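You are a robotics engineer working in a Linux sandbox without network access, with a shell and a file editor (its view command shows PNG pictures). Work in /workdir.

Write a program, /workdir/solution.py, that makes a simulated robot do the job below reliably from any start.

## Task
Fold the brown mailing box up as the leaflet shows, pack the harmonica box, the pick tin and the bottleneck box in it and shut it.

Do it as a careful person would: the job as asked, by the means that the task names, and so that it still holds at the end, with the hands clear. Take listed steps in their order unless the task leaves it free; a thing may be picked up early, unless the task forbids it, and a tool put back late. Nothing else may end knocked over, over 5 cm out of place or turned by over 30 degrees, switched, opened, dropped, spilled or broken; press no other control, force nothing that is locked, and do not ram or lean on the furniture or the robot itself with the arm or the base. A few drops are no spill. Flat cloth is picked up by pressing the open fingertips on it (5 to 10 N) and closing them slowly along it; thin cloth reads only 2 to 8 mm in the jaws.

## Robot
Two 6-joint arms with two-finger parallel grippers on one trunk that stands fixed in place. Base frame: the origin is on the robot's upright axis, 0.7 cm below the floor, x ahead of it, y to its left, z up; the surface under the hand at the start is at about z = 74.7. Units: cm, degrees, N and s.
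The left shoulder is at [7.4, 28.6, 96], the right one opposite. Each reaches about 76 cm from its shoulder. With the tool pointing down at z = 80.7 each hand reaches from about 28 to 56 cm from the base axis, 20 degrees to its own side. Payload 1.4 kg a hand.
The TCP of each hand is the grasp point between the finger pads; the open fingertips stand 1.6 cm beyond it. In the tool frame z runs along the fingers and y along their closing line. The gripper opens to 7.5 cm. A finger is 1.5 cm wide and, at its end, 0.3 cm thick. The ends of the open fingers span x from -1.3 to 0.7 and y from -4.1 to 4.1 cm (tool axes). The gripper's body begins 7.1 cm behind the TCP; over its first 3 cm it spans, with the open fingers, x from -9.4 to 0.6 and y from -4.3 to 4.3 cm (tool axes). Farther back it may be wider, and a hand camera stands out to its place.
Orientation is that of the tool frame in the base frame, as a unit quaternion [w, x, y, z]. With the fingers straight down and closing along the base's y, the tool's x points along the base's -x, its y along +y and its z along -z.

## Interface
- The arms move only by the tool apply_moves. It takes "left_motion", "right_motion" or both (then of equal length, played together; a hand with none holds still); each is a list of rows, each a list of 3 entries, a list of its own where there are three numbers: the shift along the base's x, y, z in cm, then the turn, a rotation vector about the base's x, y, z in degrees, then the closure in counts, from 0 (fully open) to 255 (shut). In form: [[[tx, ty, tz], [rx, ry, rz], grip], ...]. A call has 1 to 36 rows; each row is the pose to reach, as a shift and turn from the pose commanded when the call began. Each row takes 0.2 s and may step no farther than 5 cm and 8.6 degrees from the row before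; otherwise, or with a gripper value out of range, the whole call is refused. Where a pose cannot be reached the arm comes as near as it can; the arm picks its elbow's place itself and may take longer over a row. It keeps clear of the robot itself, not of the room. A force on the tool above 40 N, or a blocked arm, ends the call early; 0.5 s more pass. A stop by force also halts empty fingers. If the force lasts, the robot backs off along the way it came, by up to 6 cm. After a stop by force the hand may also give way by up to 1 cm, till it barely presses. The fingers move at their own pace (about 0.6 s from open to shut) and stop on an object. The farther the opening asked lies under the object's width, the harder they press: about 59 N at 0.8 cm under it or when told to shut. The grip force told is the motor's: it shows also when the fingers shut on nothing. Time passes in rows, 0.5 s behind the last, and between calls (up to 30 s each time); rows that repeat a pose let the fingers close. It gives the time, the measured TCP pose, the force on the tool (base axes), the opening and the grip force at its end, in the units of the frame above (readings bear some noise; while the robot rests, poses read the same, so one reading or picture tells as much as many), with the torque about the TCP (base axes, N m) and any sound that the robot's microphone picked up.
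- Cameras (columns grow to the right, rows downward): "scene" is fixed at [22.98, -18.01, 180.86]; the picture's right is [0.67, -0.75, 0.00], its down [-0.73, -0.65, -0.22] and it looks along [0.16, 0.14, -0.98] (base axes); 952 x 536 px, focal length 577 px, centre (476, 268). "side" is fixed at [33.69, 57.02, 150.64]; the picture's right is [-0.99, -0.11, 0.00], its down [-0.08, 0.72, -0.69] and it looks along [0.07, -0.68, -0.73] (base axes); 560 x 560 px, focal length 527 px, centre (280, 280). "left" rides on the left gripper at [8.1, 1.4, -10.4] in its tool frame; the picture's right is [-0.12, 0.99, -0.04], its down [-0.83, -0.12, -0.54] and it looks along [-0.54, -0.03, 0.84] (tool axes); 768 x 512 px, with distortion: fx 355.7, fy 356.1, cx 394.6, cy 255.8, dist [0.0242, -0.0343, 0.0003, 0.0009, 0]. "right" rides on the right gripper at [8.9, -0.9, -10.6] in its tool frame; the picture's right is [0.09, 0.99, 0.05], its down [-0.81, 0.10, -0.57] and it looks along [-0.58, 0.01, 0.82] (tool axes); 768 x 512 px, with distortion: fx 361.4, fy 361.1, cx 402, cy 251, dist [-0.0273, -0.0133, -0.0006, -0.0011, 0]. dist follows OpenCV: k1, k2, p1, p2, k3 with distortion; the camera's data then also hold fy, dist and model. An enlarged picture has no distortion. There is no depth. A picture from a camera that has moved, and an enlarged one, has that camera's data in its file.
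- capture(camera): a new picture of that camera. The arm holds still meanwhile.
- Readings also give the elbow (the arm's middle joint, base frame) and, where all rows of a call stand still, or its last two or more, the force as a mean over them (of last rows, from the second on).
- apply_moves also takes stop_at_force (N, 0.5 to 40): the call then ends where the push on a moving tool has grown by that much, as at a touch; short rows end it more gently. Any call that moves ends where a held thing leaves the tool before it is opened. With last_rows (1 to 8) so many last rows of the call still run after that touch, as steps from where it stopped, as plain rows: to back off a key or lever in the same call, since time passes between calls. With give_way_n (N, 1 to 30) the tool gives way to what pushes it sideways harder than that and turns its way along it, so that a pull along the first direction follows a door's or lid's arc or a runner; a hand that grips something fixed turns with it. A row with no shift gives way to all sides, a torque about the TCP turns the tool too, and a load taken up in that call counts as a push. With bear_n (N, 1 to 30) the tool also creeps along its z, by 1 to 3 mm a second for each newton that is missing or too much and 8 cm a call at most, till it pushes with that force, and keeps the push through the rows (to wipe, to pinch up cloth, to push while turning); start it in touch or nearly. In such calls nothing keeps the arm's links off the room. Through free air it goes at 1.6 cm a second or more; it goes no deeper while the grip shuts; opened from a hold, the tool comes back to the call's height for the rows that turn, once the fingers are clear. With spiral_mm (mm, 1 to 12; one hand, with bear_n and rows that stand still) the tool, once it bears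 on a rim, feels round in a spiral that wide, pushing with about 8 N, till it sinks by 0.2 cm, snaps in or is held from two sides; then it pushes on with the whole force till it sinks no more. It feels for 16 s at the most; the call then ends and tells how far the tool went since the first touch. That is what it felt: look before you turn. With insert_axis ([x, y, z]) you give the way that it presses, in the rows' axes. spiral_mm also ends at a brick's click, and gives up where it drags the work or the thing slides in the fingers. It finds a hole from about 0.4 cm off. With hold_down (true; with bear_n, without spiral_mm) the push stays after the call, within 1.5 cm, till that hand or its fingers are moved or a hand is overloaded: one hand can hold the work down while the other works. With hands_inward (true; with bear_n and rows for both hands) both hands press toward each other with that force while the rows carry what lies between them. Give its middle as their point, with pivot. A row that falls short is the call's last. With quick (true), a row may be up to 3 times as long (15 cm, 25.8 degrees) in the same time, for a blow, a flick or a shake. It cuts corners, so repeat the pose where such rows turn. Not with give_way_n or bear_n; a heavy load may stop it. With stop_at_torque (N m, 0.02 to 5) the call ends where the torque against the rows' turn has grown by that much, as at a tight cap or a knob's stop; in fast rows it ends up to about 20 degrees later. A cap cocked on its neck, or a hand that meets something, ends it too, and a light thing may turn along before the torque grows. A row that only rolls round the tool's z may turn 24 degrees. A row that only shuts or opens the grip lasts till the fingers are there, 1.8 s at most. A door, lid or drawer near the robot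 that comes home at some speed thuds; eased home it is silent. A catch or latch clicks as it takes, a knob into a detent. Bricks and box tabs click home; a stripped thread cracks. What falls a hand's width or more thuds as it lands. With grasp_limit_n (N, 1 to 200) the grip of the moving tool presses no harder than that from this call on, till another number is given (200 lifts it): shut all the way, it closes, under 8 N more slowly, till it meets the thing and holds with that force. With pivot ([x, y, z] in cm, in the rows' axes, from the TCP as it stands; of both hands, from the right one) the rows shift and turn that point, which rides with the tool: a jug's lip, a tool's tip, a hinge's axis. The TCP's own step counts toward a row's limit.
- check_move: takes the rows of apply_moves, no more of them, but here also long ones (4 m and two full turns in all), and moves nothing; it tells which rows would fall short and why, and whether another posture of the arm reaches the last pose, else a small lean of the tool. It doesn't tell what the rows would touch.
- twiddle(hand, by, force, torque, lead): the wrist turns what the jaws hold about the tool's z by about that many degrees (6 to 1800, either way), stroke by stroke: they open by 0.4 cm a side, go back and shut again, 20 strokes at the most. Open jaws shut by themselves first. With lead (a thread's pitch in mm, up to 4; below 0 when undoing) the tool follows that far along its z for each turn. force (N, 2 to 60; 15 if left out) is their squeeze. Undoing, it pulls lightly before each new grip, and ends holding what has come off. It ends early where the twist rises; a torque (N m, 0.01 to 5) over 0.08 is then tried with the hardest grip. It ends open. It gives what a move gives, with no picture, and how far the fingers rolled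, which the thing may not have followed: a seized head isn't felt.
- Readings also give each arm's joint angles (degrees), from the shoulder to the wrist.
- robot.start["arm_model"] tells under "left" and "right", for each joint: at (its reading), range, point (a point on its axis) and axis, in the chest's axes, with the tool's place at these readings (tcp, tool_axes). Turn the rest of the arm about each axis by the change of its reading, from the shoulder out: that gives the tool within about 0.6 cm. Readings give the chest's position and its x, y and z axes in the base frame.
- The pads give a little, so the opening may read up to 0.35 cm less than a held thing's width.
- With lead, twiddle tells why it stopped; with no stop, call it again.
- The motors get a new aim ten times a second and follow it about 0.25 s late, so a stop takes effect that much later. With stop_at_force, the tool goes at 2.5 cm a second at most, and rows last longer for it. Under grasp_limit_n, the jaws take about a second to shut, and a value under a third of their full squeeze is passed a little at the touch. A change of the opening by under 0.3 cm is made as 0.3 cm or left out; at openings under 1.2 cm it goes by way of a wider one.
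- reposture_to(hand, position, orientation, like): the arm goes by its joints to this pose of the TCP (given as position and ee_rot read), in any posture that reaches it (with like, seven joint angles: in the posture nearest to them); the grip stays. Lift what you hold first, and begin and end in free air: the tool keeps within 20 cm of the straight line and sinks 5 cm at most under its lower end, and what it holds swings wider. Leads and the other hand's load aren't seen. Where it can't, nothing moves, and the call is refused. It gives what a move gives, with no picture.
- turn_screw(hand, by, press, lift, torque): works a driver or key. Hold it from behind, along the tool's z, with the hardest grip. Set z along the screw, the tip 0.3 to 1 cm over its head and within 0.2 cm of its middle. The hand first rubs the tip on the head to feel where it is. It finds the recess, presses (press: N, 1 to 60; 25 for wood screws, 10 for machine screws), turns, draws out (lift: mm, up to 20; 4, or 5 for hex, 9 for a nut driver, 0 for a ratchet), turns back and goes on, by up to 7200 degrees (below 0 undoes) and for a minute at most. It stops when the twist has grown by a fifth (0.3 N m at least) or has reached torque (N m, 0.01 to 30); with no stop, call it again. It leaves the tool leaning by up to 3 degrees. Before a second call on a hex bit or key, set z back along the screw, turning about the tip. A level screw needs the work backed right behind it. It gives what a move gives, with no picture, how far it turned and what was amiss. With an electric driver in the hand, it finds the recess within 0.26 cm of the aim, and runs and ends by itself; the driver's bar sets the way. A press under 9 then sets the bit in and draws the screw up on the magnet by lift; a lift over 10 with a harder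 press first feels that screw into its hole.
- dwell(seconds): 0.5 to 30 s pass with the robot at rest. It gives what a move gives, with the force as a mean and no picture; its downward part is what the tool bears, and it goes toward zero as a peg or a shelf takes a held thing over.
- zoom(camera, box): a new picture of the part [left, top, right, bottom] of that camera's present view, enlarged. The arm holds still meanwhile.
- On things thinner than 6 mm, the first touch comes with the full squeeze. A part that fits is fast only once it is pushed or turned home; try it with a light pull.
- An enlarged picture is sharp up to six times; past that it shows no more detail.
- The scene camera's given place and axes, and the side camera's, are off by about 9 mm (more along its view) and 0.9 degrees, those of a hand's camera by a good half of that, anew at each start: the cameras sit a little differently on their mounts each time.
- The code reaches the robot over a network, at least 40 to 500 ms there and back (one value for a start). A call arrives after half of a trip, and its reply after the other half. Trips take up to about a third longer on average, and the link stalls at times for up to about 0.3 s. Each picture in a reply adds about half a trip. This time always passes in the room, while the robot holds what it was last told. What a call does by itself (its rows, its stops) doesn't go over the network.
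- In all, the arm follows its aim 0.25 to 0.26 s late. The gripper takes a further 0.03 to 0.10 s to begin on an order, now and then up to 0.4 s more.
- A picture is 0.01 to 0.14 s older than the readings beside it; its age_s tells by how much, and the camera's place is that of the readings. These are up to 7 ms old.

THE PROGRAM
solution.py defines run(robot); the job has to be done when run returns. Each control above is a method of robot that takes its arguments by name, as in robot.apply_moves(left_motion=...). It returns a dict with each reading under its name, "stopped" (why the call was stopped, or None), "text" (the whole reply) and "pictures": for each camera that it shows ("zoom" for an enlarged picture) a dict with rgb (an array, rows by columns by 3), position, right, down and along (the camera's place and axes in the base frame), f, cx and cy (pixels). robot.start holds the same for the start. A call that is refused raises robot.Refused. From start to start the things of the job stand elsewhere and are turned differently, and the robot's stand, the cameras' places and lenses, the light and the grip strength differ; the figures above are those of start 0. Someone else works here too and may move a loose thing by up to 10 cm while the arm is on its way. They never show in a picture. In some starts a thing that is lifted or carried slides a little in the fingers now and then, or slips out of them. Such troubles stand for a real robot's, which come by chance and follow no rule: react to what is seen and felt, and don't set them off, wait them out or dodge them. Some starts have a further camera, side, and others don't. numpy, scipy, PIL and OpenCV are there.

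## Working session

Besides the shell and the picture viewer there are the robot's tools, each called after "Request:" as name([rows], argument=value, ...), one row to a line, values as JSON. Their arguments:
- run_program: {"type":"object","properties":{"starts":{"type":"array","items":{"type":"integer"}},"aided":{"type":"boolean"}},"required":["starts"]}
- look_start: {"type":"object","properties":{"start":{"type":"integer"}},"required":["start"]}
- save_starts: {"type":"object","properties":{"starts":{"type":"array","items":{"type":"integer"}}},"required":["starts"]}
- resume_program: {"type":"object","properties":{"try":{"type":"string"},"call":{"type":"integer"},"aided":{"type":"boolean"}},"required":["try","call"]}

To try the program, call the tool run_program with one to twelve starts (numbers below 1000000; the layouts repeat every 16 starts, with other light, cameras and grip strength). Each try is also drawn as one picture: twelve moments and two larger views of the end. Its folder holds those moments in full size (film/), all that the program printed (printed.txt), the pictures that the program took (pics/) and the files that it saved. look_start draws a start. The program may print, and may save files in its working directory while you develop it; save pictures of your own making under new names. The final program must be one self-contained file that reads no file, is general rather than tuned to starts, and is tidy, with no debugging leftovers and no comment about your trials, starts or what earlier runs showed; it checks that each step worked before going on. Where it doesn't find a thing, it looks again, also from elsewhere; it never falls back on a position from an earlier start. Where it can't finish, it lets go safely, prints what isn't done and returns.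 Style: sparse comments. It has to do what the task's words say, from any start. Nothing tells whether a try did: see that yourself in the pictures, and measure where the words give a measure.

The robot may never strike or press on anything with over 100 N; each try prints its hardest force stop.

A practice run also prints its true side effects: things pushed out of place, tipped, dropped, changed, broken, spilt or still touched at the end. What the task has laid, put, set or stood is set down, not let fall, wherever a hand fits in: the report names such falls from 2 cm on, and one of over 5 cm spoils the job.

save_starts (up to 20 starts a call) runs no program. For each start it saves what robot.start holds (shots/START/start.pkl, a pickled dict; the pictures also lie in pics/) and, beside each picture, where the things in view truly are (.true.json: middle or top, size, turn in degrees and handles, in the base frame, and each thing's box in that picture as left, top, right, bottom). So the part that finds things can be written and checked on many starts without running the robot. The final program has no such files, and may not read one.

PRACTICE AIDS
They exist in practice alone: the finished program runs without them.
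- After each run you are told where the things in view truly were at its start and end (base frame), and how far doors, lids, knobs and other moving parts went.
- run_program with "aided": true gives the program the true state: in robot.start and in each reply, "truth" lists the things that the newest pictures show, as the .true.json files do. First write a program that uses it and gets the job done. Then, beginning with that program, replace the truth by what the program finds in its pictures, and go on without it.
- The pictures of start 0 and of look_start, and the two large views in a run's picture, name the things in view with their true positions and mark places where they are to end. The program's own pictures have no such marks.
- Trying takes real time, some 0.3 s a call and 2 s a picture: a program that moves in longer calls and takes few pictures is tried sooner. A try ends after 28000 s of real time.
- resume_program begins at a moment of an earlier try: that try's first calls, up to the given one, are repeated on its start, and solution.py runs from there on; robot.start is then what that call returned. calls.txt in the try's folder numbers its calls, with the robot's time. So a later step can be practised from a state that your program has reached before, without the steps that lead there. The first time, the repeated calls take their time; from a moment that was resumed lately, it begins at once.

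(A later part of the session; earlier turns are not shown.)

Request:
run_program(starts=[0,1,2,3,6,8,9,10,11,13,15], aided=true)

```text
start 0: the program ran to its end; ended at 580 s after 276 calls; force stops 0; side effects: none; picture: runs/084_start0/film.png
truly, at the start (base frame, cm): brown mailing box middle [34.9, 9.4, 74.8], turned 156.0 degrees; harmonica box middle [46.2, -37.3, 76.8], turned 163.0 degrees; brown mailing box inside top [34.8, 9.3, 75.0], turned 156.0 degrees; pick tin middle [47.4, -28.8, 76.6], turned -151.0 degrees; bottleneck box middle [53.7, -25.1, 77.2], turned 112.0 degrees; brown mailing box back wall middle [30.0, -1.2, 74.8], turned to -0.0 degrees (shut 90.0, open 0.0); brown mailing box right back ear middle [19.8, 3.4, 74.8], turned to 0.0 degrees (shut 90.0, open 0.0); teal band t-shirt middle [22.8, -57.7, 77.9], its own corners (two of the hem, then the upper outer ends) [[14.9, -57.2, 74.8], [22.2, -57.3, 74.8], [26.5, -68.1, 74.8], [18.3, -49.4, 74.8]], the middle of its top edge [30.8, -61.0, 75.2], 20% lying open; brown mailing box right side middle [24.7, 14.1, 74.8], turned to 0.0 degrees (shut 90.0, open 0.0); brown mailing box lid middle [25.4, -11.4, 74.8], turned to 0.0 degrees (shut 90.0, open 0.0); brown mailing box right lid wing middle [16.0, -7.5, 74.8], turned to 0.0 degrees (shut 90.0, open 0.0); brown mailing box left back ear middle [40.2, -5.8, 74.8], turned to 0.0 degrees (shut 90.0, open 0.0); brown mailing box left side middle [45.1, 4.8, 74.8], turned to 0.0 degrees (shut 90.0, open 0.0); brown mailing box front wall middle [39.7, 20.1, 74.8], turned to -0.0 degrees (shut 90.0, open 0.0); brown mailing box right front ear middle [29.5, 24.8, 74.8], turned to -0.0 degrees (shut 90.0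, open 0.0); brown mailing box left lid wing middle [34.5, -16.0, 74.8], turned to 0.0 degrees (shut 90.0, open 0.0)
truly, at the end (base frame, cm): brown mailing box middle [37.9, -4.2, 74.8], turned 154.0 degrees; harmonica box middle [46.2, -37.3, 76.8], turned 163.0 degrees; brown mailing box inside top [37.8, -4.3, 75.0], turned 154.0 degrees; pick tin middle [47.4, -28.8, 76.6], turned -151.0 degrees; bottleneck box middle [53.7, -25.1, 77.2], turned 112.0 degrees; teal band t-shirt middle [22.8, -57.7, 77.9], its own corners (two of the hem, then the upper outer ends) [[14.9, -57.2, 74.8], [22.2, -57.3, 74.8], [26.5, -68.1, 74.8], [18.3, -49.4, 74.8]], the middle of its top edge [30.8, -61.0, 75.2], 20% lying open; brown mailing box lid flap middle [23.0, -34.3, 77.0], turned to 0.2 degrees (shut 90.0, open 0.0); brown mailing box lid middle [27.8, -24.7, 76.1], turned to -1.9 degrees (shut 90.0, open 0.0); brown mailing box left lid wing middle [36.8, -29.5, 76.1], turned to 0.2 degrees (shut 90.0, open 0.0); brown mailing box right lid wing middle [18.5, -20.5, 76.1], turned to 0.4 degrees (shut 90.0, open 0.0); folded teal t-shirt middle [52.1, -64.8, 77.6]; folded teal t-shirt middle [51.8, -64.0, 75.7]
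truly, parts that move: brown mailing box back wall turns from 90 (shut) to 0 (open) degrees: -0 at the start, -2.5 to 6.7 on the way, 6.5 at the end; brown mailing box right back ear turns from 90 (shut) to 0 (open) degrees: 0 at the start, -7.7 to 150.9 on the way, 89.1 at the end; brown mailing box right side turns from 90 (shut) to 0 (open) degrees: 0 at the start, 0 to 138.3 on the way, 90.5 at the end; brown mailing box lid turns from 90 (shut) to 0 (open) degrees: 0 at the start, -1.9 to 0.8 on the way, -1.9 at the end; brown mailing box right lid wing turns from 90 (shut) to 0 (open) degrees: 0 at the start, 0 to 0.4 on the way, 0.4 at the end; brown mailing box left back ear turns from 90 (shut) to 0 (open) degrees: 0 at the start, -14.3 to 151.1 on the way, 89.2 at the end; brown mailing box left side turns from 90 (shut) to 0 (open) degrees: 0 at the start, 0 to 141.5 on the way, 88.8 at the end; brown mailing box front wall turns from 90 (shut) to 0 (open) degrees: -0 at the start, -0 to 93.5 on the way, 89.5 at the end
Not done: fold up the back wall, fold the wings and the flap, pack the three things, shut the lid (the back stays at 4 degrees).

start 1: the program ran to its end; ended at 753 s after 452 calls; force stops 0; side effects: none; picture: runs/084_start1/film.png
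truly, at the start (base frame, cm): brown mailing box middle [27.0, 15.4, 73.3], turned 173.0 degrees; harmonica box middle [60.0, 7.0, 75.3], turned 164.0 degrees; brown mailing box inside top [27.0, 15.2, 73.5], turned 173.0 degrees; pick tin middle [57.8, -3.5, 75.2], turned -91.0 degrees; bottleneck box middle [52.2, -9.3, 75.6], turned 9.0 degrees; teal band t-shirt middle [32.1, -49.1, 76.3], its own corners (two of the hem, then the upper outer ends) [[24.3, -50.4, 73.3], [31.4, -48.8, 73.3], [38.2, -58.3, 73.3], [25.8, -42.1, 73.3]], the middle of its top edge [40.7, -50.3, 73.7], 20% lying open; brown mailing box left front ear middle [39.6, 25.6, 73.3], turned to -0.0 degrees (shut 90.0, open 0.0); brown mailing box front wall middle [28.5, 27.0, 73.3], turned to -0.0 degrees (shut 90.0, open 0.0); brown mailing box wall top middle [28.9, 29.9, 73.3], turned to -0.0 degrees (shut 90.0, open 0.0); brown mailing box left side middle [38.2, 13.9, 73.3], turned to 0.0 degrees (shut 90.0, open 0.0); brown mailing box inner wall middle [29.3, 32.7, 73.3], turned to 0.0 degrees (shut 90.0, open 0.0); brown mailing box right front ear middle [17.4, 28.4, 73.3], turned to -0.0 degrees (shut 90.0, open 0.0); folded teal t-shirt middle [59.8, -53.5, 76.1]; folded teal t-shirt middle [59.2, -52.8, 74.1]; brown mailing box left back ear middle [36.7, 2.4, 73.3], turned to 0.0 degrees (shut 90.0, open 0.0); brown mailing box right side middle [15.9, 16.8, 73.3], turned to 0.0 degrees (shut 90.0, open 0.0)
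truly, at the end (base frame, cm): brown mailing box middle [38.7, 11.0, 73.3], turned -172.0 degrees; harmonica box middle [60.0, 7.0, 75.3], turned 164.0 degrees; brown mailing box inside top [38.8, 10.8, 73.5], turned -172.0 degrees; pick tin middle [57.8, -3.6, 75.2], turned -91.0 degrees; bottleneck box middle [52.3, -9.3, 75.6], turned 9.0 degrees; teal band t-shirt middle [32.1, -49.1, 76.3], its own corners (two of the hem, then the upper outer ends) [[24.3, -50.4, 73.3], [31.4, -48.8, 73.3], [38.2, -58.3, 73.3], [25.8, -42.1, 73.3]], the middle of its top edge [40.7, -50.3, 73.7], 20% lying open; brown mailing box wall top middle [37.4, 19.8, 78.5], turned to 80.5 degrees (shut 90.0, open 0.0); brown mailing box right front ear middle [31.8, 18.9, 75.8], turned to 89.6 degrees (shut 90.0, open 0.0)
truly, parts that move: brown mailing box left front ear turns from 90 (shut) to 0 (open) degrees: -0 at the start, -14.6 to 131.4 on the way, 89.6 at the end; brown mailing box front wall turns from 90 (shut) to 0 (open) degrees: -0 at the start, -0 to 93.6 on the way, 89.5 at the end; brown mailing box wall top turns from 90 (shut) to 0 (open) degrees: -0 at the start, -0 to 97.6 on the way, 80.5 at the end; brown mailing box left side turns from 90 (shut) to 0 (open) degrees: 0 at the start, 0 to 141.7 on the way, 88.7 at the end; brown mailing box inner wall turns from 90 (shut) to 0 (open) degrees: 0 at the start, 0 to 106.8 on the way, 98.6 at the end; brown mailing box right front ear turns from 90 (shut) to 0 (open) degrees: -0 at the start, -5.5 to 130.9 on the way, 89.6 at the end; brown mailing box left back ear turns from 90 (shut) to 0 (open) degrees: 0 at the start, -14.6 to 151.6 on the way, 89 at the end; brown mailing box right side turns from 90 (shut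) to 0 (open) degrees: 0 at the start, 0 to 137.2 on the way, 91 at the end
Not done: fold the wings and the flap, pack the three things, shut the lid (no hand reaches).

start 2: the program ran to its end; ended at 861 s after 470 calls; force stops 0; side effects: none; picture: runs/084_start2/film.png
truly, at the start (base frame, cm): brown mailing box middle [32.9, 20.6, 74.8], turned -165.0 degrees; harmonica box middle [59.7, 8.8, 76.8], turned 21.0 degrees; brown mailing box inside top [33.0, 20.4, 74.9], turned -165.0 degrees; pick tin middle [63.7, 0.7, 76.5], turned 126.0 degrees; bottleneck box middle [61.3, -7.8, 77.0], turned -57.0 degrees; brown mailing box front wall middle [30.0, 31.9, 74.8], turned to -0.0 degrees (shut 90.0, open 0.0); brown mailing box left side middle [43.8, 23.4, 74.8], turned to 0.0 degrees (shut 90.0, open 0.0); brown mailing box right lid wing middle [29.0, -4.5, 74.8], turned to 0.0 degrees (shut 90.0, open 0.0); brown mailing box right side middle [22.1, 17.8, 74.8], turned to 0.0 degrees (shut 90.0, open 0.0); brown mailing box back wall middle [35.9, 9.3, 74.8], turned to -0.0 degrees (shut 90.0, open 0.0); brown mailing box wall top middle [29.2, 34.7, 74.8], turned to -0.0 degrees (shut 90.0, open 0.0); brown mailing box left front ear middle [40.8, 34.8, 74.8], turned to -0.0 degrees (shut 90.0, open 0.0); brown mailing box right front ear middle [19.1, 29.1, 74.8], turned to -0.0 degrees (shut 90.0, open 0.0); brown mailing box inner wall middle [28.5, 37.5, 74.8], turned to 0.0 degrees (shut 90.0, open 0.0); brown mailing box left back ear middle [46.7, 12.1, 74.8], turned to 0.0 degrees (shut 90.0, open 0.0); brown mailing box lid middle [38.7, -1.6, 74.8], turned to 0.0 degrees (shut 90.0, open 0.0)
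truly, at the end (base frame, cm): brown mailing box middle [40.8, 12.3, 74.8], turned -174.0 degrees; harmonica box middle [59.7, 8.7, 76.8], turned 21.0 degrees; brown mailing box inside top [40.8, 12.2, 74.9], turned -174.0 degrees; pick tin middle [63.7, 0.7, 76.5], turned 126.0 degrees; bottleneck box middle [61.3, -7.8, 77.0], turned -57.0 degrees; teal band t-shirt middle [38.9, -41.6, 77.8], its own corners (two of the hem, then the upper outer ends) [[31.1, -43.0, 74.8], [38.1, -41.3, 74.8], [44.9, -50.8, 74.7], [32.5, -34.6, 74.7]], the middle of its top edge [47.4, -42.8, 75.1], 20% lying open; brown mailing box right front ear middle [34.2, 20.6, 77.3], turned to 89.6 degrees (shut 90.0, open 0.0); brown mailing box wall top middle [39.9, 21.1, 80.0], turned to 80.3 degrees (shut 90.0, open 0.0)
truly, parts that move: brown mailing box front wall turns from 90 (shut) to 0 (open) degrees: -0 at the start, -0 to 93.6 on the way, 89.5 at the end; brown mailing box left side turns from 90 (shut) to 0 (open) degrees: 0 at the start, 0 to 140.8 on the way, 88.7 at the end; brown mailing box right lid wing turns from 90 (shut) to 0 (open) degrees: 0 at the start, 0 to 1.9 on the way, 1.4 at the end; brown mailing box right side turns from 90 (shut) to 0 (open) degrees: 0 at the start, 0 to 138.9 on the way, 90.2 at the end; brown mailing box back wall turns from 90 (shut) to 0 (open) degrees: -0 at the start, -2.4 to 88.4 on the way, 33.9 at the end; brown mailing box wall top turns from 90 (shut) to 0 (open) degrees: -0 at the start, -0.1 to 98.1 on the way, 80.3 at the end; brown mailing box left front ear turns from 90 (shut) to 0 (open) degrees: -0 at the start, -12.9 to 131.8 on the way, 89.6 at the end; brown mailing box right front ear turns from 90 (shut)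 to 0 (open) degrees: -0 at the start, -9 to 130.3 on the way, 89.6 at the end
Not done: fold the wings and the flap, pack the three things, shut the lid (the wing+ stays at 2 degrees).

start 3: the program ran to its end; ended at 699 s after 374 calls; force stops 0; side effects: none; picture: runs/084_start3/film.png
truly, at the start (base frame, cm): brown mailing box middle [27.4, 21.3, 73.4], turned -179.0 degrees; harmonica box middle [50.4, -8.1, 75.3], turned 7.0 degrees; brown mailing box inside top [27.4, 21.1, 73.6], turned -179.0 degrees; pick tin middle [50.8, 0.4, 75.4], turned 170.0 degrees; bottleneck box middle [52.4, 7.9, 75.6], turned 130.0 degrees; brown mailing box left front ear middle [38.4, 33.2, 73.4], turned to -0.0 degrees (shut 90.0, open 0.0); teal band t-shirt middle [27.7, -44.7, 76.4], its own corners (two of the hem, then the upper outer ends) [[19.8, -45.3, 73.4], [27.0, -44.3, 73.4], [32.8, -54.4, 73.4], [22.0, -37.1, 73.4]], the middle of its top edge [36.1, -46.7, 73.8], 20% lying open; brown mailing box left side middle [38.6, 21.4, 73.4], turned to 0.0 degrees (shut 90.0, open 0.0); brown mailing box front wall middle [27.2, 33.0, 73.4], turned to -0.0 degrees (shut 90.0, open 0.0); brown mailing box wall top middle [27.2, 35.9, 73.4], turned to -0.0 degrees (shut 90.0, open 0.0); brown mailing box inner wall middle [27.1, 38.7, 73.4], turned to 0.0 degrees (shut 90.0, open 0.0); brown mailing box left back ear middle [38.7, 9.7, 73.4], turned to 0.0 degrees (shut 90.0, open 0.0); brown mailing box back wall middle [27.5, 9.5, 73.4], turned to -0.0 degrees (shut 90.0, open 0.0); brown mailing box right front ear middle [16.0, 32.9, 73.4], turned to -0.0 degrees (shut 90.0, open 0.0); brown mailing box right side middle [16.1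, 21.1, 73.4], turned to 0.0 degrees (shut 90.0, open 0.0); folded teal t-shirt middle [53.8, -47.1, 76.2]
truly, at the end (base frame, cm): brown mailing box middle [38.3, 13.6, 73.4], turned 156.0 degrees; harmonica box middle [50.8, -8.9, 75.3], turned -1.0 degrees; brown mailing box inside top [38.2, 13.4, 73.6], turned 156.0 degrees; pick tin middle [52.4, -0.6, 75.4], turned 162.0 degrees; bottleneck box middle [55.0, 6.6, 75.6], turned 122.0 degrees; teal band t-shirt middle [27.7, -44.7, 76.4], its own corners (two of the hem, then the upper outer ends) [[19.8, -45.3, 73.4], [27.0, -44.3, 73.4], [32.8, -54.4, 73.4], [22.0, -37.1, 73.4]], the middle of its top edge [36.1, -46.7, 73.8], 20% lying open; brown mailing box lid flap middle [25.9, -14.1, 85.9], turned to 0.1 degrees (shut 90.0, open 0.0); brown mailing box right front ear middle [36.6, 24.0, 76.0], turned to 89.6 degrees (shut 90.0, open 0.0); folded teal t-shirt middle [53.8, -47.1, 76.2]; folded teal t-shirt middle [53.6, -46.3, 74.2]
truly, parts that move: brown mailing box left front ear turns from 90 (shut) to 0 (open) degrees: -0 at the start, -19.4 to 131.3 on the way, 89.6 at the end; brown mailing box left side turns from 90 (shut) to 0 (open) degrees: 0 at the start, 0 to 143.1 on the way, 88.9 at the end; brown mailing box front wall turns from 90 (shut) to 0 (open) degrees: -0 at the start, -0 to 92.5 on the way, 89.5 at the end; brown mailing box wall top turns from 90 (shut) to 0 (open) degrees: -0 at the start, -0 to 97.3 on the way, 80.6 at the end; brown mailing box inner wall turns from 90 (shut) to 0 (open) degrees: 0 at the start, 0 to 108.7 on the way, 98.5 at the end; brown mailing box left back ear turns from 90 (shut) to 0 (open) degrees: 0 at the start, -19.4 to 151.1 on the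 way, 88.9 at the end; brown mailing box back wall turns from 90 (shut) to 0 (open) degrees: -0 at the start, -2.6 to 77.5 on the way, 31.6 at the end; brown mailing box right front ear turns from 90 (shut) to 0 (open) degrees: -0 at the start, -12.9 to 130.9 on the way, 89.6 at the end
Not done: fold the wings and the flap, pack the three things, shut the lid (no hand reaches).

start 6: the program ran to its end; ended at 1308 s after 824 calls; force stops 0; side effects: harmonica box was let fall 4 cm into its place; picture: runs/084_start6/film.png
truly, at the start (base frame, cm): brown mailing box middle [41.5, 11.0, 75.0], turned 147.0 degrees; harmonica box middle [71.6, -26.1, 77.0], turned -93.0 degrees; brown mailing box inside top [41.4, 10.8, 75.1], turned 147.0 degrees; pick tin middle [65.5, -30.9, 76.9], turned -159.0 degrees; bottleneck box middle [57.6, -28.3, 77.2], turned -118.0 degrees; teal band t-shirt middle [32.2, -49.1, 78.0], its own corners (two of the hem, then the upper outer ends) [[24.3, -48.6, 75.0], [31.6, -48.7, 75.0], [36.0, -59.5, 74.9], [27.7, -40.8, 74.9]], the middle of its top edge [40.3, -52.3, 75.3], 20% lying open; brown mailing box right back ear middle [25.8, 7.4, 75.0], turned to 0.0 degrees (shut 90.0, open 0.0); brown mailing box back wall middle [35.1, 1.2, 75.0], turned to -0.0 degrees (shut 90.0, open 0.0); brown mailing box right lid wing middle [20.2, -2.8, 75.0], turned to 0.0 degrees (shut 90.0, open 0.0); brown mailing box right side middle [32.2, 17.2, 75.0], turned to 0.0 degrees (shut 90.0, open 0.0); brown mailing box lid middle [28.9, -8.2, 75.0], turned to -0.0 degrees (shut 90.0, open 0.0); brown mailing box left back ear middle [44.5, -4.9, 75.0], turned to 0.0 degrees (shut 90.0, open 0.0); brown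 mailing box left lid wing middle [37.2, -14.1, 75.0], turned to 0.0 degrees (shut 90.0, open 0.0); brown mailing box right front ear middle [38.6, 27.0, 75.0], turned to -0.0 degrees (shut 90.0, open 0.0); brown mailing box lid flap middle [23.0, -17.1, 75.0], turned to 0.0 degrees (shut 90.0, open 0.0); brown mailing box left side middle [50.9, 4.8, 75.0], turned to -0.0 degrees (shut 90.0, open 0.0)
truly, at the end (base frame, cm): brown mailing box middle [41.9, 15.5, 75.0], turned 172.0 degrees; harmonica box middle [45.4, 14.0, 76.3], turned -98.0 degrees; brown mailing box inside top [41.9, 15.4, 75.1], turned 172.0 degrees; pick tin middle [39.3, 12.0, 76.3], turned -171.0 degrees; bottleneck box middle [39.9, 19.1, 76.6], turned -97.0 degrees; teal band t-shirt middle [32.2, -49.1, 77.9], its own corners (two of the hem, then the upper outer ends) [[24.3, -48.6, 75.0], [31.6, -48.7, 75.0], [36.0, -59.5, 74.9], [27.7, -40.8, 74.9]], the middle of its top edge [40.3, -52.3, 75.3], 21% lying open; brown mailing box right front ear middle [37.6, 25.1, 77.4], turned to 89.6 degrees (shut 90.0, open 0.0); brown mailing box wall top middle [43.2, 24.3, 80.1], turned to 81.6 degrees (shut 90.0, open 0.0)
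truly, parts that move: brown mailing box right back ear turns from 90 (shut) to 0 (open) degrees: 0 at the start, -19.6 to 151.1 on the way, 89.9 at the end; brown mailing box back wall turns from 90 (shut) to 0 (open) degrees: -0 at the start, -2.5 to 90.5 on the way, 52.9 at the end; brown mailing box right lid wing turns from 90 (shut) to 0 (open) degrees: 0 at the start, 0 to 152 on the way, 89.6 at the end; brown mailing box right side turns from 90 (shut) to 0 (open) degrees: 0 at the start, 0 to 143.2 on the way, 91.5 at the end; brown mailing box lid turns from 90 (shut) to 0 (open) degrees: -0 at the start, -1.2 to 88.1 on the way, 55.1 at the end; brown mailing box left back ear turns from 90 (shut) to 0 (open) degrees: 0 at the start, -27.7 to 151.2 on the way, 90 at the end; brown mailing box left lid wing turns from 90 (shut) to 0 (open) degrees: 0 at the start, 0 to 162.4 on the way, 96.6 at the end; brown mailing box right front ear turns from 90 (shut) to 0 (open) degrees: -0 at the start, -19.6 to 130.7 on the way, 89.6 at the end
Not done: shut the lid (the lid stays open).

start 8: the program ran to its end; ended at 1585 s after 813 calls; force stops 1, the hardest at 40 N; side effects: none; picture: runs/084_start8/film.png
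truly, at the start (base frame, cm): brown mailing box middle [30.0, 8.8, 73.8], turned 169.0 degrees; harmonica box middle [55.1, -11.5, 75.9], turned -164.0 degrees; brown mailing box inside top [30.0, 8.6, 73.9], turned 169.0 degrees; pick tin middle [58.2, -19.2, 75.6], turned -130.0 degrees; bottleneck box middle [56.3, -27.4, 76.2], turned 127.0 degrees; brown mailing box left lid wing middle [35.6, -16.0, 73.8], turned to 0.0 degrees (shut 90.0, open 0.0); brown mailing box lid middle [25.7, -13.7, 73.8], turned to 0.0 degrees (shut 90.0, open 0.0); brown mailing box lid flap middle [23.6, -24.2, 73.8], turned to 0.0 degrees (shut 90.0, open 0.0); brown mailing box left back ear middle [38.8, -4.8, 73.8], turned to 0.0 degrees (shut 90.0, open 0.0); brown mailing box right side middle [19.0, 10.9, 73.8], turned to 0.0 degrees (shut 90.0, open 0.0); brown mailing box back wall middle [27.8, -2.7, 73.8], turned to -0.0 degrees (shut 90.0, open 0.0); brown mailing box front wall middle [32.2, 20.3, 73.8], turned to -0.0 degrees (shut 90.0, open 0.0); brown mailing box right back ear middle [16.8, -0.5, 73.8], turned to 0.0 degrees (shut 90.0, open 0.0); brown mailing box right lid wing middle [15.6, -12.1, 73.8], turned to 0.0 degrees (shut 90.0, open 0.0); brown mailing box left side middle [41.0, 6.7, 73.8], turned to 0.0 degrees (shut 90.0, open 0.0); brown mailing box right front ear middle [21.2, 22.5, 73.8], turned to -0.0 degrees (shut 90.0, open 0.0)
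truly, at the end (base frame, cm): brown mailing box middle [44.7, 26.2, 73.8], turned 172.0 degrees; harmonica box middle [44.8, 30.6, 75.2], turned 174.0 degrees; brown mailing box inside top [44.7, 26.0, 73.9], turned 172.0 degrees; pick tin middle [48.2, 22.9, 75.0], turned -135.0 degrees; bottleneck box middle [40.6, 23.3, 75.5], turned 142.0 degrees; teal band t-shirt middle [27.1, -55.1, 76.8], its own corners (two of the hem, then the upper outer ends) [[19.2, -55.4, 73.8], [26.4, -54.7, 73.8], [31.8, -65.1, 73.8], [21.8, -47.3, 73.8]], the middle of its top edge [35.4, -57.5, 74.1], 20% lying open; brown mailing box right front ear middle [40.2, 35.7, 76.4], turned to 89.6 degrees (shut 90.0, open 0.0); brown mailing box wall top middle [45.9, 35.0, 79.0], turned to 80.6 degrees (shut 90.0, open 0.0); brown mailing box right side middle [36.1, 27.4, 76.4], turned to 89.7 degrees (shut 90.0, open 0.0); brown mailing box front wall middle [46.0, 35.3, 76.4], turned to 89.5 degrees (shut 90.0, open 0.0); brown mailing box right lid wing middle [35.4, 19.9, 85.8], turned to 86.8 degrees (shut 90.0, open 0.0); brown mailing box inner wall middle [45.9, 34.6, 76.5], turned to 98.5 degrees (shut 90.0, open 0.0); brown mailing box lid flap middle [44.0, 21.4, 95.1], turned to 50.7 degrees (shut 90.0, open 0.0); folded teal t-shirt middle [53.7, -55.6, 76.6]; folded teal t-shirt middle [53.0, -55.2, 74.6]; brown mailing box left front ear middle [51.5, 34.2, 76.3], turned to 89.6 degrees (shut 90.0, open 0.0)
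truly, parts that move: brown mailing box left lid wing turns from 90 (shut) to 0 (open) degrees: 0 at the start, 0 to 162.8 on the way, 96.3 at the end; brown mailing box lid turns from 90 (shut) to 0 (open) degrees: 0 at the start, -1.2 to 88.8 on the way, 55.1 at the end; brown mailing box lid flap turns from 90 (shut) to 0 (open) degrees: 0 at the start, 0 to 106.6 on the way, 50.7 at the end; brown mailing box left back ear turns from 90 (shut) to 0 (open) degrees: 0 at the start, -14.7 to 151.9 on the way, 90.5 at the end; brown mailing box right side turns from 90 (shut) to 0 (open) degrees: 0 at the start, 0 to 133.9 on the way, 89.7 at the end; brown mailing box back wall turns from 90 (shut) to 0 (open) degrees: -0 at the start, -2.6 to 90.5 on the way, 53.2 at the end; brown mailing box front wall turns from 90 (shut) to 0 (open) degrees: -0 at the start, -0 to 93.9 on the way, 89.5 at the end; brown mailing box right back ear turns from 90 (shut) to 0 (open) degrees: 0 at the start, -0.3 to 150 on the way, 89.3 at the end
Not done: shut the lid (the lid stays open).

start 9: the program ran to its end; ended at 1477 s after 707 calls; force stops 0; side effects: none; picture: runs/084_start9/film.png
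truly, at the start (base frame, cm): brown mailing box middle [39.7, 15.1, 75.1], turned -166.0 degrees; harmonica box middle [67.7, 13.6, 77.0], turned -152.0 degrees; brown mailing box inside top [39.7, 15.0, 75.2], turned -166.0 degrees; pick tin middle [67.9, 7.5, 77.0], turned -119.0 degrees; bottleneck box middle [65.2, -0.6, 77.2], turned -57.0 degrees; teal band t-shirt middle [43.2, -45.3, 78.1], its own corners (two of the hem, then the upper outer ends) [[35.3, -46.0, 75.1], [42.5, -45.0, 75.0], [48.4, -55.1, 75.0], [37.5, -37.8, 75.0]], the middle of its top edge [51.6, -47.4, 75.4], 20% lying open; brown mailing box front wall middle [36.9, 26.5, 75.1], turned to -0.0 degrees (shut 90.0, open 0.0); brown mailing box right front ear middle [26.0, 23.9, 75.1], turned to -0.0 degrees (shut 90.0, open 0.0); brown mailing box wall top middle [36.2, 29.3, 75.1], turned to -0.0 degrees (shut 90.0, open 0.0); brown mailing box inner wall middle [35.6, 32.1, 75.1], turned to 0.0 degrees (shut 90.0, open 0.0); brown mailing box right side middle [28.8, 12.5, 75.1], turned to 0.0 degrees (shut 90.0, open 0.0); brown mailing box left front ear middle [47.8, 29.2, 75.1], turned to -0.0 degrees (shut 90.0, open 0.0); brown mailing box left side middle [50.6, 17.8, 75.1], turned to 0.0 degrees (shut 90.0, open 0.0); brown mailing box back wall middle [42.5, 3.7, 75.1], turned to -0.0 degrees (shut 90.0, open 0.0); brown mailing box right back ear middle [31.6, 1.1, 75.1], turned to 0.0 degrees (shut 90.0, open 0.0); brown mailing box lid flap middle [47.7, -17.6, 75.1], turned to 0.0 degrees (shut 90.0, open 0.0)
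truly, at the end (base frame, cm): brown mailing box middle [41.6, 6.6, 75.1], turned 180.0 degrees; harmonica box middle [42.1, 2.4, 76.4], turned -180.0 degrees; brown mailing box inside top [41.6, 6.4, 75.2], turned 180.0 degrees; pick tin middle [65.1, 6.9, 77.0], turned -106.0 degrees; bottleneck box middle [44.8, 10.1, 76.6], turned 0.0 degrees; teal band t-shirt middle [43.5, -44.5, 77.5], its own corners (two of the hem, then the upper outer ends) [[35.3, -46.1, 75.1], [42.5, -45.0, 75.0], [48.4, -55.0, 75.0], [37.5, -37.8, 75.0]], the middle of its top edge [51.6, -47.4, 75.4], 20% lying open; brown mailing box lid flap middle [41.4, -25.1, 83.0], turned to 49.5 degrees (shut 90.0, open 0.0)
truly, parts that move: brown mailing box front wall turns from 90 (shut) to 0 (open) degrees: -0 at the start, -0.2 to 93.4 on the way, 89.5 at the end; brown mailing box right front ear turns from 90 (shut) to 0 (open) degrees: -0 at the start, -6.5 to 131.7 on the way, 89.6 at the end; brown mailing box wall top turns from 90 (shut) to 0 (open) degrees: -0 at the start, -0 to 97.7 on the way, 80.1 at the end; brown mailing box inner wall turns from 90 (shut) to 0 (open) degrees: 0 at the start, 0 to 107.4 on the way, 99 at the end; brown mailing box right side turns from 90 (shut) to 0 (open) degrees: 0 at the start, 0 to 137.7 on the way, 89.6 at the end; brown mailing box left front ear turns from 90 (shut) to 0 (open) degrees: -0 at the start, -29.2 to 132.1 on the way, 89.6 at the end; brown mailing box left side turns from 90 (shut) to 0 (open) degrees: 0 at the start, 0 to 147.2 on the way, 88.7 at the end; brown mailing box back wall turns from 90 (shut) to 0 (open) degrees: -0 at the start, -2.5 to 87.4 on the way, 16.5 at the end
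Not done: pack the three things, shut the lid (the pick tin is not in the box).

start 10: the program ran to its end; ended at 1184 s after 673 calls; force stops 1, the hardest at 40 N; side effects: none; picture: runs/084_start10/film.png
truly, at the start (base frame, cm): brown mailing box middle [38.5, 14.1, 74.4], turned 164.0 degrees; harmonica box middle [59.8, -23.0, 76.4], turned -25.0 degrees; brown mailing box inside top [38.5, 14.0, 74.6], turned 164.0 degrees; pick tin middle [61.7, -15.2, 76.3], turned 22.0 degrees; bottleneck box middle [68.2, -9.4, 76.6], turned 163.0 degrees; brown mailing box right side middle [27.7, 17.2, 74.4], turned to 0.0 degrees (shut 90.0, open 0.0); brown mailing box right back ear middle [24.6, 5.9, 74.4], turned to 0.0 degrees (shut 90.0, open 0.0); brown mailing box back wall middle [35.4, 2.8, 74.4], turned to -0.0 degrees (shut 90.0, open 0.0); brown mailing box lid flap middle [29.5, -18.3, 74.4], turned to 0.0 degrees (shut 90.0, open 0.0); brown mailing box right front ear middle [30.9, 28.5, 74.4], turned to -0.0 degrees (shut 90.0, open 0.0); brown mailing box front wall middle [41.7, 25.4, 74.4], turned to -0.0 degrees (shut 90.0, open 0.0); brown mailing box lid middle [32.4, -7.9, 74.4], turned to 0.0 degrees (shut 90.0, open 0.0); brown mailing box left side middle [49.3, 11.1, 74.4], turned to 0.0 degrees (shut 90.0, open 0.0); brown mailing box right lid wing middle [22.4, -5.5, 74.4], turned to 0.0 degrees (shut 90.0, open 0.0); brown mailing box wall top middle [42.4, 28.2, 74.4], turned to -0.0 degrees (shut 90.0, open 0.0); brown mailing box left back ear middle [46.2, -0.1, 74.4], turned to 0.0 degrees (shut 90.0, open 0.0)
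truly, at the end (base frame, cm): brown mailing box middle [38.0, 4.6, 74.4], turned 173.0 degrees; harmonica box middle [37.2, -0.1, 75.8], turned -8.0 degrees; brown mailing box inside top [38.0, 4.4, 74.6], turned 173.0 degrees; pick tin middle [34.1, 7.6, 75.7], turned 136.0 degrees; bottleneck box middle [42.7, 7.3, 76.0], turned 174.0 degrees; teal band t-shirt middle [30.7, -48.8, 77.4], its own corners (two of the hem, then the upper outer ends) [[22.8, -48.4, 74.4], [30.1, -48.4, 74.4], [34.4, -59.2, 74.4], [26.2, -40.6, 74.4]], the middle of its top edge [38.8, -52.1, 74.8], 20% lying open
truly, parts that move: brown mailing box right side turns from 90 (shut) to 0 (open) degrees: 0 at the start, 0 to 139.6 on the way, 91.2 at the end; brown mailing box right back ear turns from 90 (shut) to 0 (open) degrees: 0 at the start, -10.4 to 151.3 on the way, 89.5 at the end; brown mailing box back wall turns from 90 (shut) to 0 (open) degrees: -0 at the start, -2.6 to 90.5 on the way, 87 at the end; brown mailing box lid flap turns from 90 (shut) to 0 (open) degrees: 0 at the start, 0 to 106.3 on the way, 43 at the end; brown mailing box right front ear turns from 90 (shut) to 0 (open) degrees: -0 at the start, -10.4 to 130.8 on the way, 89.6 at the end; brown mailing box front wall turns from 90 (shut) to 0 (open) degrees: -0 at the start, -0 to 93.3 on the way, 89.5 at the end; brown mailing box lid turns from 90 (shut) to 0 (open) degrees: 0 at the start, -1.1 to 86.5 on the way, 86 at the end; brown mailing box left side turns from 90 (shut) to 0 (open) degrees: 0 at the start, 0 to 146.9 on the way, 89.9 at the end

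start 11: the program ran to its end; ended at 1205 s after 623 calls; force stops 1, the hardest at 40 N; side effects: none; picture: runs/084_start11/film.png
truly, at the start (base frame, cm): brown mailing box middle [25.0, 19.3, 74.4], turned -179.0 degrees; harmonica box middle [56.7, 9.6, 76.5], turned 158.0 degrees; brown mailing box inside top [25.0, 19.1, 74.5], turned -179.0 degrees; pick tin middle [55.8, 4.0, 76.3], turned -140.0 degrees; bottleneck box middle [52.3, -3.9, 76.8], turned 149.0 degrees; teal band t-shirt middle [31.3, -43.9, 77.4], its own corners (two of the hem, then the upper outer ends) [[23.5, -45.3, 74.4], [30.6, -43.6, 74.4], [37.4, -53.1, 74.4], [25.0, -36.9, 74.4]], the middle of its top edge [39.9, -45.1, 74.7], 20% lying open; brown mailing box front wall middle [24.7, 31.0, 74.4], turned to -0.0 degrees (shut 90.0, open 0.0); brown mailing box left front ear middle [35.9, 31.3, 74.4], turned to -0.0 degrees (shut 90.0, open 0.0); brown mailing box wall top middle [24.6, 33.9, 74.4], turned to -0.0 degrees (shut 90.0, open 0.0); brown mailing box left side middle [36.2, 19.6, 74.4], turned to 0.0 degrees (shut 90.0, open 0.0); brown mailing box inner wall middle [24.6, 36.7, 74.4], turned to 0.0 degrees (shut 90.0, open 0.0); brown mailing box right side middle [13.8, 19.0, 74.4], turned to 0.0 degrees (shut 90.0, open 0.0); folded teal t-shirt middle [56.8, -41.1, 77.2]; brown mailing box back wall middle [25.3, 7.6, 74.4], turned to -0.0 degrees (shut 90.0, open 0.0); folded teal t-shirt middle [56.0, -41.3, 75.2]; brown mailing box left back ear middle [36.5, 7.9, 74.4], turned to 0.0 degrees (shut 90.0, open 0.0)
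truly, at the end (base frame, cm): brown mailing box middle [35.9, 6.0, 74.4], turned 176.0 degrees; harmonica box middle [35.1, 2.1, 75.9], turned 177.0 degrees; brown mailing box inside top [35.9, 5.9, 74.5], turned 176.0 degrees; pick tin middle [40.0, 8.0, 75.7], turned -174.0 degrees; bottleneck box middle [32.8, 9.1, 76.1], turned 87.0 degrees; teal band t-shirt middle [31.3, -43.9, 77.4], its own corners (two of the hem, then the upper outer ends) [[23.5, -45.3, 74.4], [30.6, -43.6, 74.4], [37.4, -53.1, 74.4], [25.0, -36.9, 74.4]], the middle of its top edge [39.9, -45.1, 74.7], 20% lying open
truly, parts that move: brown mailing box front wall turns from 90 (shut) to 0 (open) degrees: -0 at the start, -0 to 93.2 on the way, 89.6 at the end; brown mailing box left front ear turns from 90 (shut) to 0 (open) degrees: -0 at the start, -19.3 to 132 on the way, 89.6 at the end; brown mailing box wall top turns from 90 (shut) to 0 (open) degrees: -0 at the start, -0 to 97.2 on the way, 79.4 at the end; brown mailing box left side turns from 90 (shut) to 0 (open) degrees: 0 at the start, 0 to 143.1 on the way, 89.7 at the end; brown mailing box inner wall turns from 90 (shut) to 0 (open) degrees: 0 at the start, 0 to 109.5 on the way, 99.9 at the end; brown mailing box right side turns from 90 (shut) to 0 (open) degrees: 0 at the start, 0 to 141 on the way, 89.7 at the end; brown mailing box back wall turns from 90 (shut) to 0 (open) degrees: -0 at the start, -2.4 to 90.5 on the way, 87.7 at the end; brown mailing box left back ear turns from 90 (shut) to 0 (open) degrees: 0 at the start, -19.3 to 151.6 on the way, 89.5 at the end

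start 13: the program ran to its end; ended at 994 s after 510 calls; force stops 0; side effects: none; picture: runs/084_start13/film.png
truly, at the start (base frame, cm): brown mailing box middle [41.3, 11.0, 74.8], turned 160.0 degrees; harmonica box middle [72.6, -12.1, 76.9], turned 165.0 degrees; brown mailing box inside top [41.2, 10.8, 75.0], turned 160.0 degrees; pick tin middle [74.0, -19.9, 76.6], turned -129.0 degrees; bottleneck box middle [74.0, -28.2, 77.1], turned -24.0 degrees; brown mailing box right side middle [30.8, 14.9, 74.8], turned to -0.0 degrees (shut 90.0, open 0.0); brown mailing box right back ear middle [26.7, 4.0, 74.8], turned to 0.0 degrees (shut 90.0, open 0.0); brown mailing box back wall middle [37.2, 0.0, 74.8], turned to -0.0 degrees (shut 90.0, open 0.0); brown mailing box right front ear middle [34.9, 25.9, 74.8], turned to -0.0 degrees (shut 90.0, open 0.0); brown mailing box right lid wing middle [23.6, -7.3, 74.8], turned to 0.0 degrees (shut 90.0, open 0.0); brown mailing box front wall middle [45.4, 22.0, 74.8], turned to -0.0 degrees (shut 90.0, open 0.0); brown mailing box lid middle [33.3, -10.5, 74.8], turned to -0.0 degrees (shut 90.0, open 0.0); teal band t-shirt middle [44.1, -51.4, 77.9], its own corners (two of the hem, then the upper outer ends) [[36.2, -52.2, 74.8], [43.4, -51.0, 74.8], [49.5, -61.0, 74.8], [38.2, -44.0, 74.8]], the middle of its top edge [52.6, -53.2, 75.2], 20% lying open; brown mailing box left side middle [51.8, 7.1, 74.8], turned to -0.0 degrees (shut 90.0, open 0.0); brown mailing box left back ear middle [47.7, -3.9, 74.8], turned to 0.0 degrees (shut 90.0, open 0.0); brown mailing box wall top middle [46.4, 24.7, 74.8], turned to -0.0 degrees (shut 90.0, open 0.0)
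truly, at the end (base frame, cm): brown mailing box middle [44.3, 2.6, 74.8], turned 170.0 degrees; harmonica box middle [43.7, -2.0, 76.3], turned 171.0 degrees; brown mailing box inside top [44.2, 2.5, 75.0], turned 170.0 degrees; pick tin middle [66.0, -20.6, 76.3], turned -51.0 degrees; bottleneck box middle [73.9, -28.2, 77.1], turned -24.0 degrees; teal band t-shirt middle [44.1, -51.4, 77.9], its own corners (two of the hem, then the upper outer ends) [[36.2, -52.2, 74.8], [43.4, -51.0, 74.8], [49.5, -61.0, 74.8], [38.2, -44.0, 74.8]], the middle of its top edge [52.6, -53.2, 75.2], 20% lying open; brown mailing box lid flap middle [39.3, -26.6, 86.7], turned to 54.2 degrees (shut 90.0, open 0.0); brown mailing box right lid wing middle [32.7, -16.6, 82.9], turned to 89.5 degrees (shut 90.0, open 0.0)
truly, parts that move: brown mailing box right side turns from 90 (shut) to 0 (open) degrees: -0 at the start, -0 to 140.9 on the way, 88.8 at the end; brown mailing box right back ear turns from 90 (shut) to 0 (open) degrees: 0 at the start, -13.1 to 150.8 on the way, 85.1 at the end; brown mailing box back wall turns from 90 (shut) to 0 (open) degrees: -0 at the start, -2.4 to 87.5 on the way, 27.5 at the end; brown mailing box right front ear turns from 90 (shut) to 0 (open) degrees: -0 at the start, -13.1 to 130.8 on the way, 89.6 at the end; brown mailing box right lid wing turns from 90 (shut) to 0 (open) degrees: 0 at the start, 0 to 150.6 on the way, 89.5 at the end; brown mailing box front wall turns from 90 (shut) to 0 (open) degrees: -0 at the start, -0 to 93.4 on the way, 89.5 at the end; brown mailing box lid turns from 90 (shut) to 0 (open) degrees: -0 at the start, -2 to 10.5 on the way, -2 at the end; brown mailing box left side turns from 90 (shut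) to 0 (open) degrees: -0 at the start, -0 to 143 on the way, 88.8 at the end
Not done: pack the three things, shut the lid (the pick tin is not to be seen).

start 15: the program ran to its end; ended at 931 s after 484 calls; force stops 0; side effects: none; picture: runs/084_start15/film.png
truly, at the start (base frame, cm): brown mailing box middle [28.7, 8.4, 74.3], turned 176.0 degrees; harmonica box middle [53.8, -2.1, 76.3], turned -169.0 degrees; brown mailing box inside top [28.7, 8.2, 74.4], turned 176.0 degrees; pick tin middle [56.7, -7.8, 76.2], turned -61.0 degrees; bottleneck box middle [57.7, -16.8, 76.6], turned 84.0 degrees; brown mailing box lid middle [27.1, -14.5, 74.3], turned to 0.0 degrees (shut 90.0, open 0.0); brown mailing box front wall middle [29.5, 20.1, 74.3], turned to -0.0 degrees (shut 90.0, open 0.0); brown mailing box wall top middle [29.7, 23.0, 74.3], turned to -0.0 degrees (shut 90.0, open 0.0); brown mailing box left lid wing middle [37.2, -15.5, 74.3], turned to 0.0 degrees (shut 90.0, open 0.0); brown mailing box lid flap middle [26.3, -25.2, 74.3], turned to 0.0 degrees (shut 90.0, open 0.0); brown mailing box left front ear middle [40.7, 19.3, 74.3], turned to -0.0 degrees (shut 90.0, open 0.0); brown mailing box inner wall middle [29.9, 25.8, 74.3], turned to 0.0 degrees (shut 90.0, open 0.0); brown mailing box left side middle [39.9, 7.6, 74.3], turned to 0.0 degrees (shut 90.0, open 0.0); brown mailing box back wall middle [27.9, -3.3, 74.3], turned to -0.0 degrees (shut 90.0, open 0.0); brown mailing box right lid wing middle [16.9, -14.1, 74.3], turned to 0.0 degrees (shut 90.0, open 0.0); brown mailing box right front ear middle [18.4, 20.9, 74.3], turned to -0.0 degrees (shut 90.0, open 0.0)
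truly, at the end (base frame, cm): brown mailing box middle [38.3, 5.1, 74.3], turned 175.0 degrees; harmonica box middle [37.9, 0.8, 75.7], turned 176.0 degrees; brown mailing box inside top [38.3, 4.9, 74.4], turned 175.0 degrees; pick tin middle [34.4, 7.6, 75.6], turned 85.0 degrees; bottleneck box middle [41.2, 7.6, 76.0], turned 147.0 degrees; teal band t-shirt middle [28.4, -49.9, 77.3], its own corners (two of the hem, then the upper outer ends) [[20.5, -50.4, 74.3], [27.7, -49.5, 74.3], [33.4, -59.7, 74.2], [22.9, -42.2, 74.2]], the middle of its top edge [36.8, -52.1, 74.6], 20% lying open; folded teal t-shirt middle [54.2, -58.8, 77.1]; folded teal t-shirt middle [53.6, -58.2, 75.1]
truly, parts that move: brown mailing box lid turns from 90 (shut) to 0 (open) degrees: 0 at the start, -1.3 to 80.2 on the way, 80 at the end; brown mailing box front wall turns from 90 (shut) to 0 (open) degrees: -0 at the start, -0 to 93.5 on the way, 89.4 at the end; brown mailing box wall top turns from 90 (shut) to 0 (open) degrees: -0 at the start, -0 to 97.8 on the way, 92.7 at the end; brown mailing box left lid wing turns from 90 (shut) to 0 (open) degrees: 0 at the start, 0 to 160.4 on the way, 94.7 at the end; brown mailing box lid flap turns from 90 (shut) to 0 (open) degrees: 0 at the start, 0 to 105.5 on the way, 89.1 at the end; brown mailing box left front ear turns from 90 (shut) to 0 (open) degrees: -0 at the start, -17.3 to 131.1 on the way, 89.6 at the end; brown mailing box inner wall turns from 90 (shut) to 0 (open) degrees: 0 at the start, 0 to 107.3 on the way, 86.5 at the end; brown mailing box left side turns from 90 (shut) to 0 (open) degrees: 0 at the start, 0 to 142.3 on the way, 89.4 at the end
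Not done: shut the lid (no hand reaches).
```

```bash
cd /workdir; for s in 0 1 2 3; do ./lg 084_start$s 130 'MARK fold_front'; done
```

```text
runs/084_start0
   !! [252] lift_back stopped in row 12 (left hand): the held thing left the tool; the commanded pose is now the measured one
[258] lift_back: box 34.1 -1.2 168 B=7
[264] lift_back: box 35.1 -2.2 164 
[270] lift_back: box 36.1 -2.9 160 
TROUBLE fold_back Trouble('the back stays at 4 degrees')
runs/084_start1
[289] lift_back: B=21
[293] carry 40,6,165: box 40.6 5.4 164 
[303] raise_back: B=37
[309] lay_lid: box 40.5 5.6 164 tilt47 B=47
[320] bc FL: FL=19
[333] stand_up FL: FL=54
[344] bc W-: W-=7
[355] bc W-: W-=24
[369] stand_up W-: W-=64
[382] overbend W-: W-=95
[387] lay_lid: box 40.0 5.9 164 B=34
[391] carry 40,12,174: box 41.0 11.1 173 tilt1 
[395] lay_lid: box 40.9 11.2 172 tilt47 B=52
[399] lay_lid: box 40.8 11.1 172 B=34
   [403] carry 36,12,193 sc+si+le 0.49
[403] carry 36,12,193: box 38.3 11.7 -168 tilt3 
[407] lay_lid: box 38.3 11.8 -169 tilt47 B=64
   [412] bc W+ sc+si+ri 0.37
   MISHAP bc W+ the box is not as expected
   [422] bc W+ sc+si 0.47
[422] bc W+: box 38.8 11.7 -169 S+=92 B=33 FL=60
   [427] lay_lid sc+si+le 0.43
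   MISHAP lay_lid the box is not as expected
   [433] lay_lid sc+si 0.50
[433] lay_lid: 
   [438] lay_lid sc+si+le 0.47
[438] lay_lid: B=33(73)
[446] lay_lid: box 38.7 11.4 -171 tilt47 B=63
   set bc W+ 0.00 None
TROUBLE bc W+ Trouble('no hand reaches')
runs/084_start2
[275] lift_back: B=21
[279] carry 40,12,-172: box 40.8 12.2 -173 
   set raise_back 0.41 right
[290] raise_back: B=38
[296] lay_lid: box 40.7 12.2 -173 tilt47 B=53
   set bc FL 0.46 right
[307] bc FL: B=51 W-=3
[318] bc FL: 
[329] bc FL: FL=19
[344] stand_up FL: FL=57
   [355] bc W+ sc+si+ri 0.52
[355] bc W+: B=49
[360] bc W+: 
   [370] bc W+ sc+si+ri 0.51
[370] bc W+: 
   [381] bc W+ sc+si+ri 0.50
[381] bc W+: 
   [392] bc W+ sc+si+ri 0.51
[392] bc W+: 
   [403] bc W+ sc+si+ri 0.50
[403] bc W+: 
[414] bc W+: 
[426] bc W+: 
[438] bc W+: 
[450] bc W+: 
[462] bc W+: 
TROUBLE fold_wings Trouble('the wing+ stays at 2 degrees')
runs/084_start3
[299] lift_back: B=19
[311] raise_back: 
[317] lay_lid: box 38.0 9.4 163 tilt45 B=46
[321] lay_lid: box 38.0 9.3 163 tilt1 ERR(-0.6 -0.1 -1.0 -1) B=33
   [325] carry 40,15,-207 sc+si+le 0.42
   MISHAP carry 40,15,-207 the box is not as expected
[333] carry 40,15,-207: box 39.2 14.4 153 B=36
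   [343] lay_lid sc+si+le 0.50
[343] lay_lid: box 38.8 14.2 154 tilt46 B=71(51) L=4
   set bc FL 0.19 right
   [348] bc FL sc+si+ri 0.00
   MISHAP bc FL the box is not as expected
[358] bc FL: box 38.4 14.2 155 B=35 L=6
   [368] lay_lid sc+si+le 0.48
[368] lay_lid: box 38.2 13.5 156 tilt45 B=73(51) L=4
   set bc FL 0.00 None
TROUBLE bc FL Trouble('no hand reaches')
```

```bash
cd /workdir; ./ll 084_start0 245 270 150; python3 tools.py -r 084_start0 -n '246<=n<=264' -c 4 -H 330
```

```text
[246]  | L[8.7 -6.6 5.6] F[-1 1 2] w3.1
[247]  | L[8.7 -6.6 5.6] F[-1 0 0] w3.1 | R[0.0 7.6 4.0] F[-3 -4 -2] w0.0
[248]  | L[8.7 -6.6 5.6] F[-0 0 0] w3.1
[250]  | L[8.8 -2.6 1.7] F[1 -1 2] w3.1
[251]  | L[9.0 -2.7 1.7] F[-2 0 0] w0.2
[253] box 33.3 -0.8 171 B=7 | L[8.8 4.1 9.7] F[1 -4 -0] w0.0
[253]  | L[8.8 4.1 9.7] F[1 -4 -0] w0.0
[255] box 34.1 -1.2 168  | L[8.8 -2.6 1.7] F[-0 0 1] w0.0
[259] box 35.0 -2.2 164  | L[8.9 4.0 9.6] F[2 -4 -0] w0.0
[261]  | L[8.6 -2.6 1.8] F[1 0 2] w0.0
[265] box 35.9 -2.8 161  | L[8.9 4.0 9.7] F[3 -4 -0] w0.0
[267]  | L[8.7 -2.5 2.0] F[0 1 2] w0.0
/workdir/runs/084_start0 7
```

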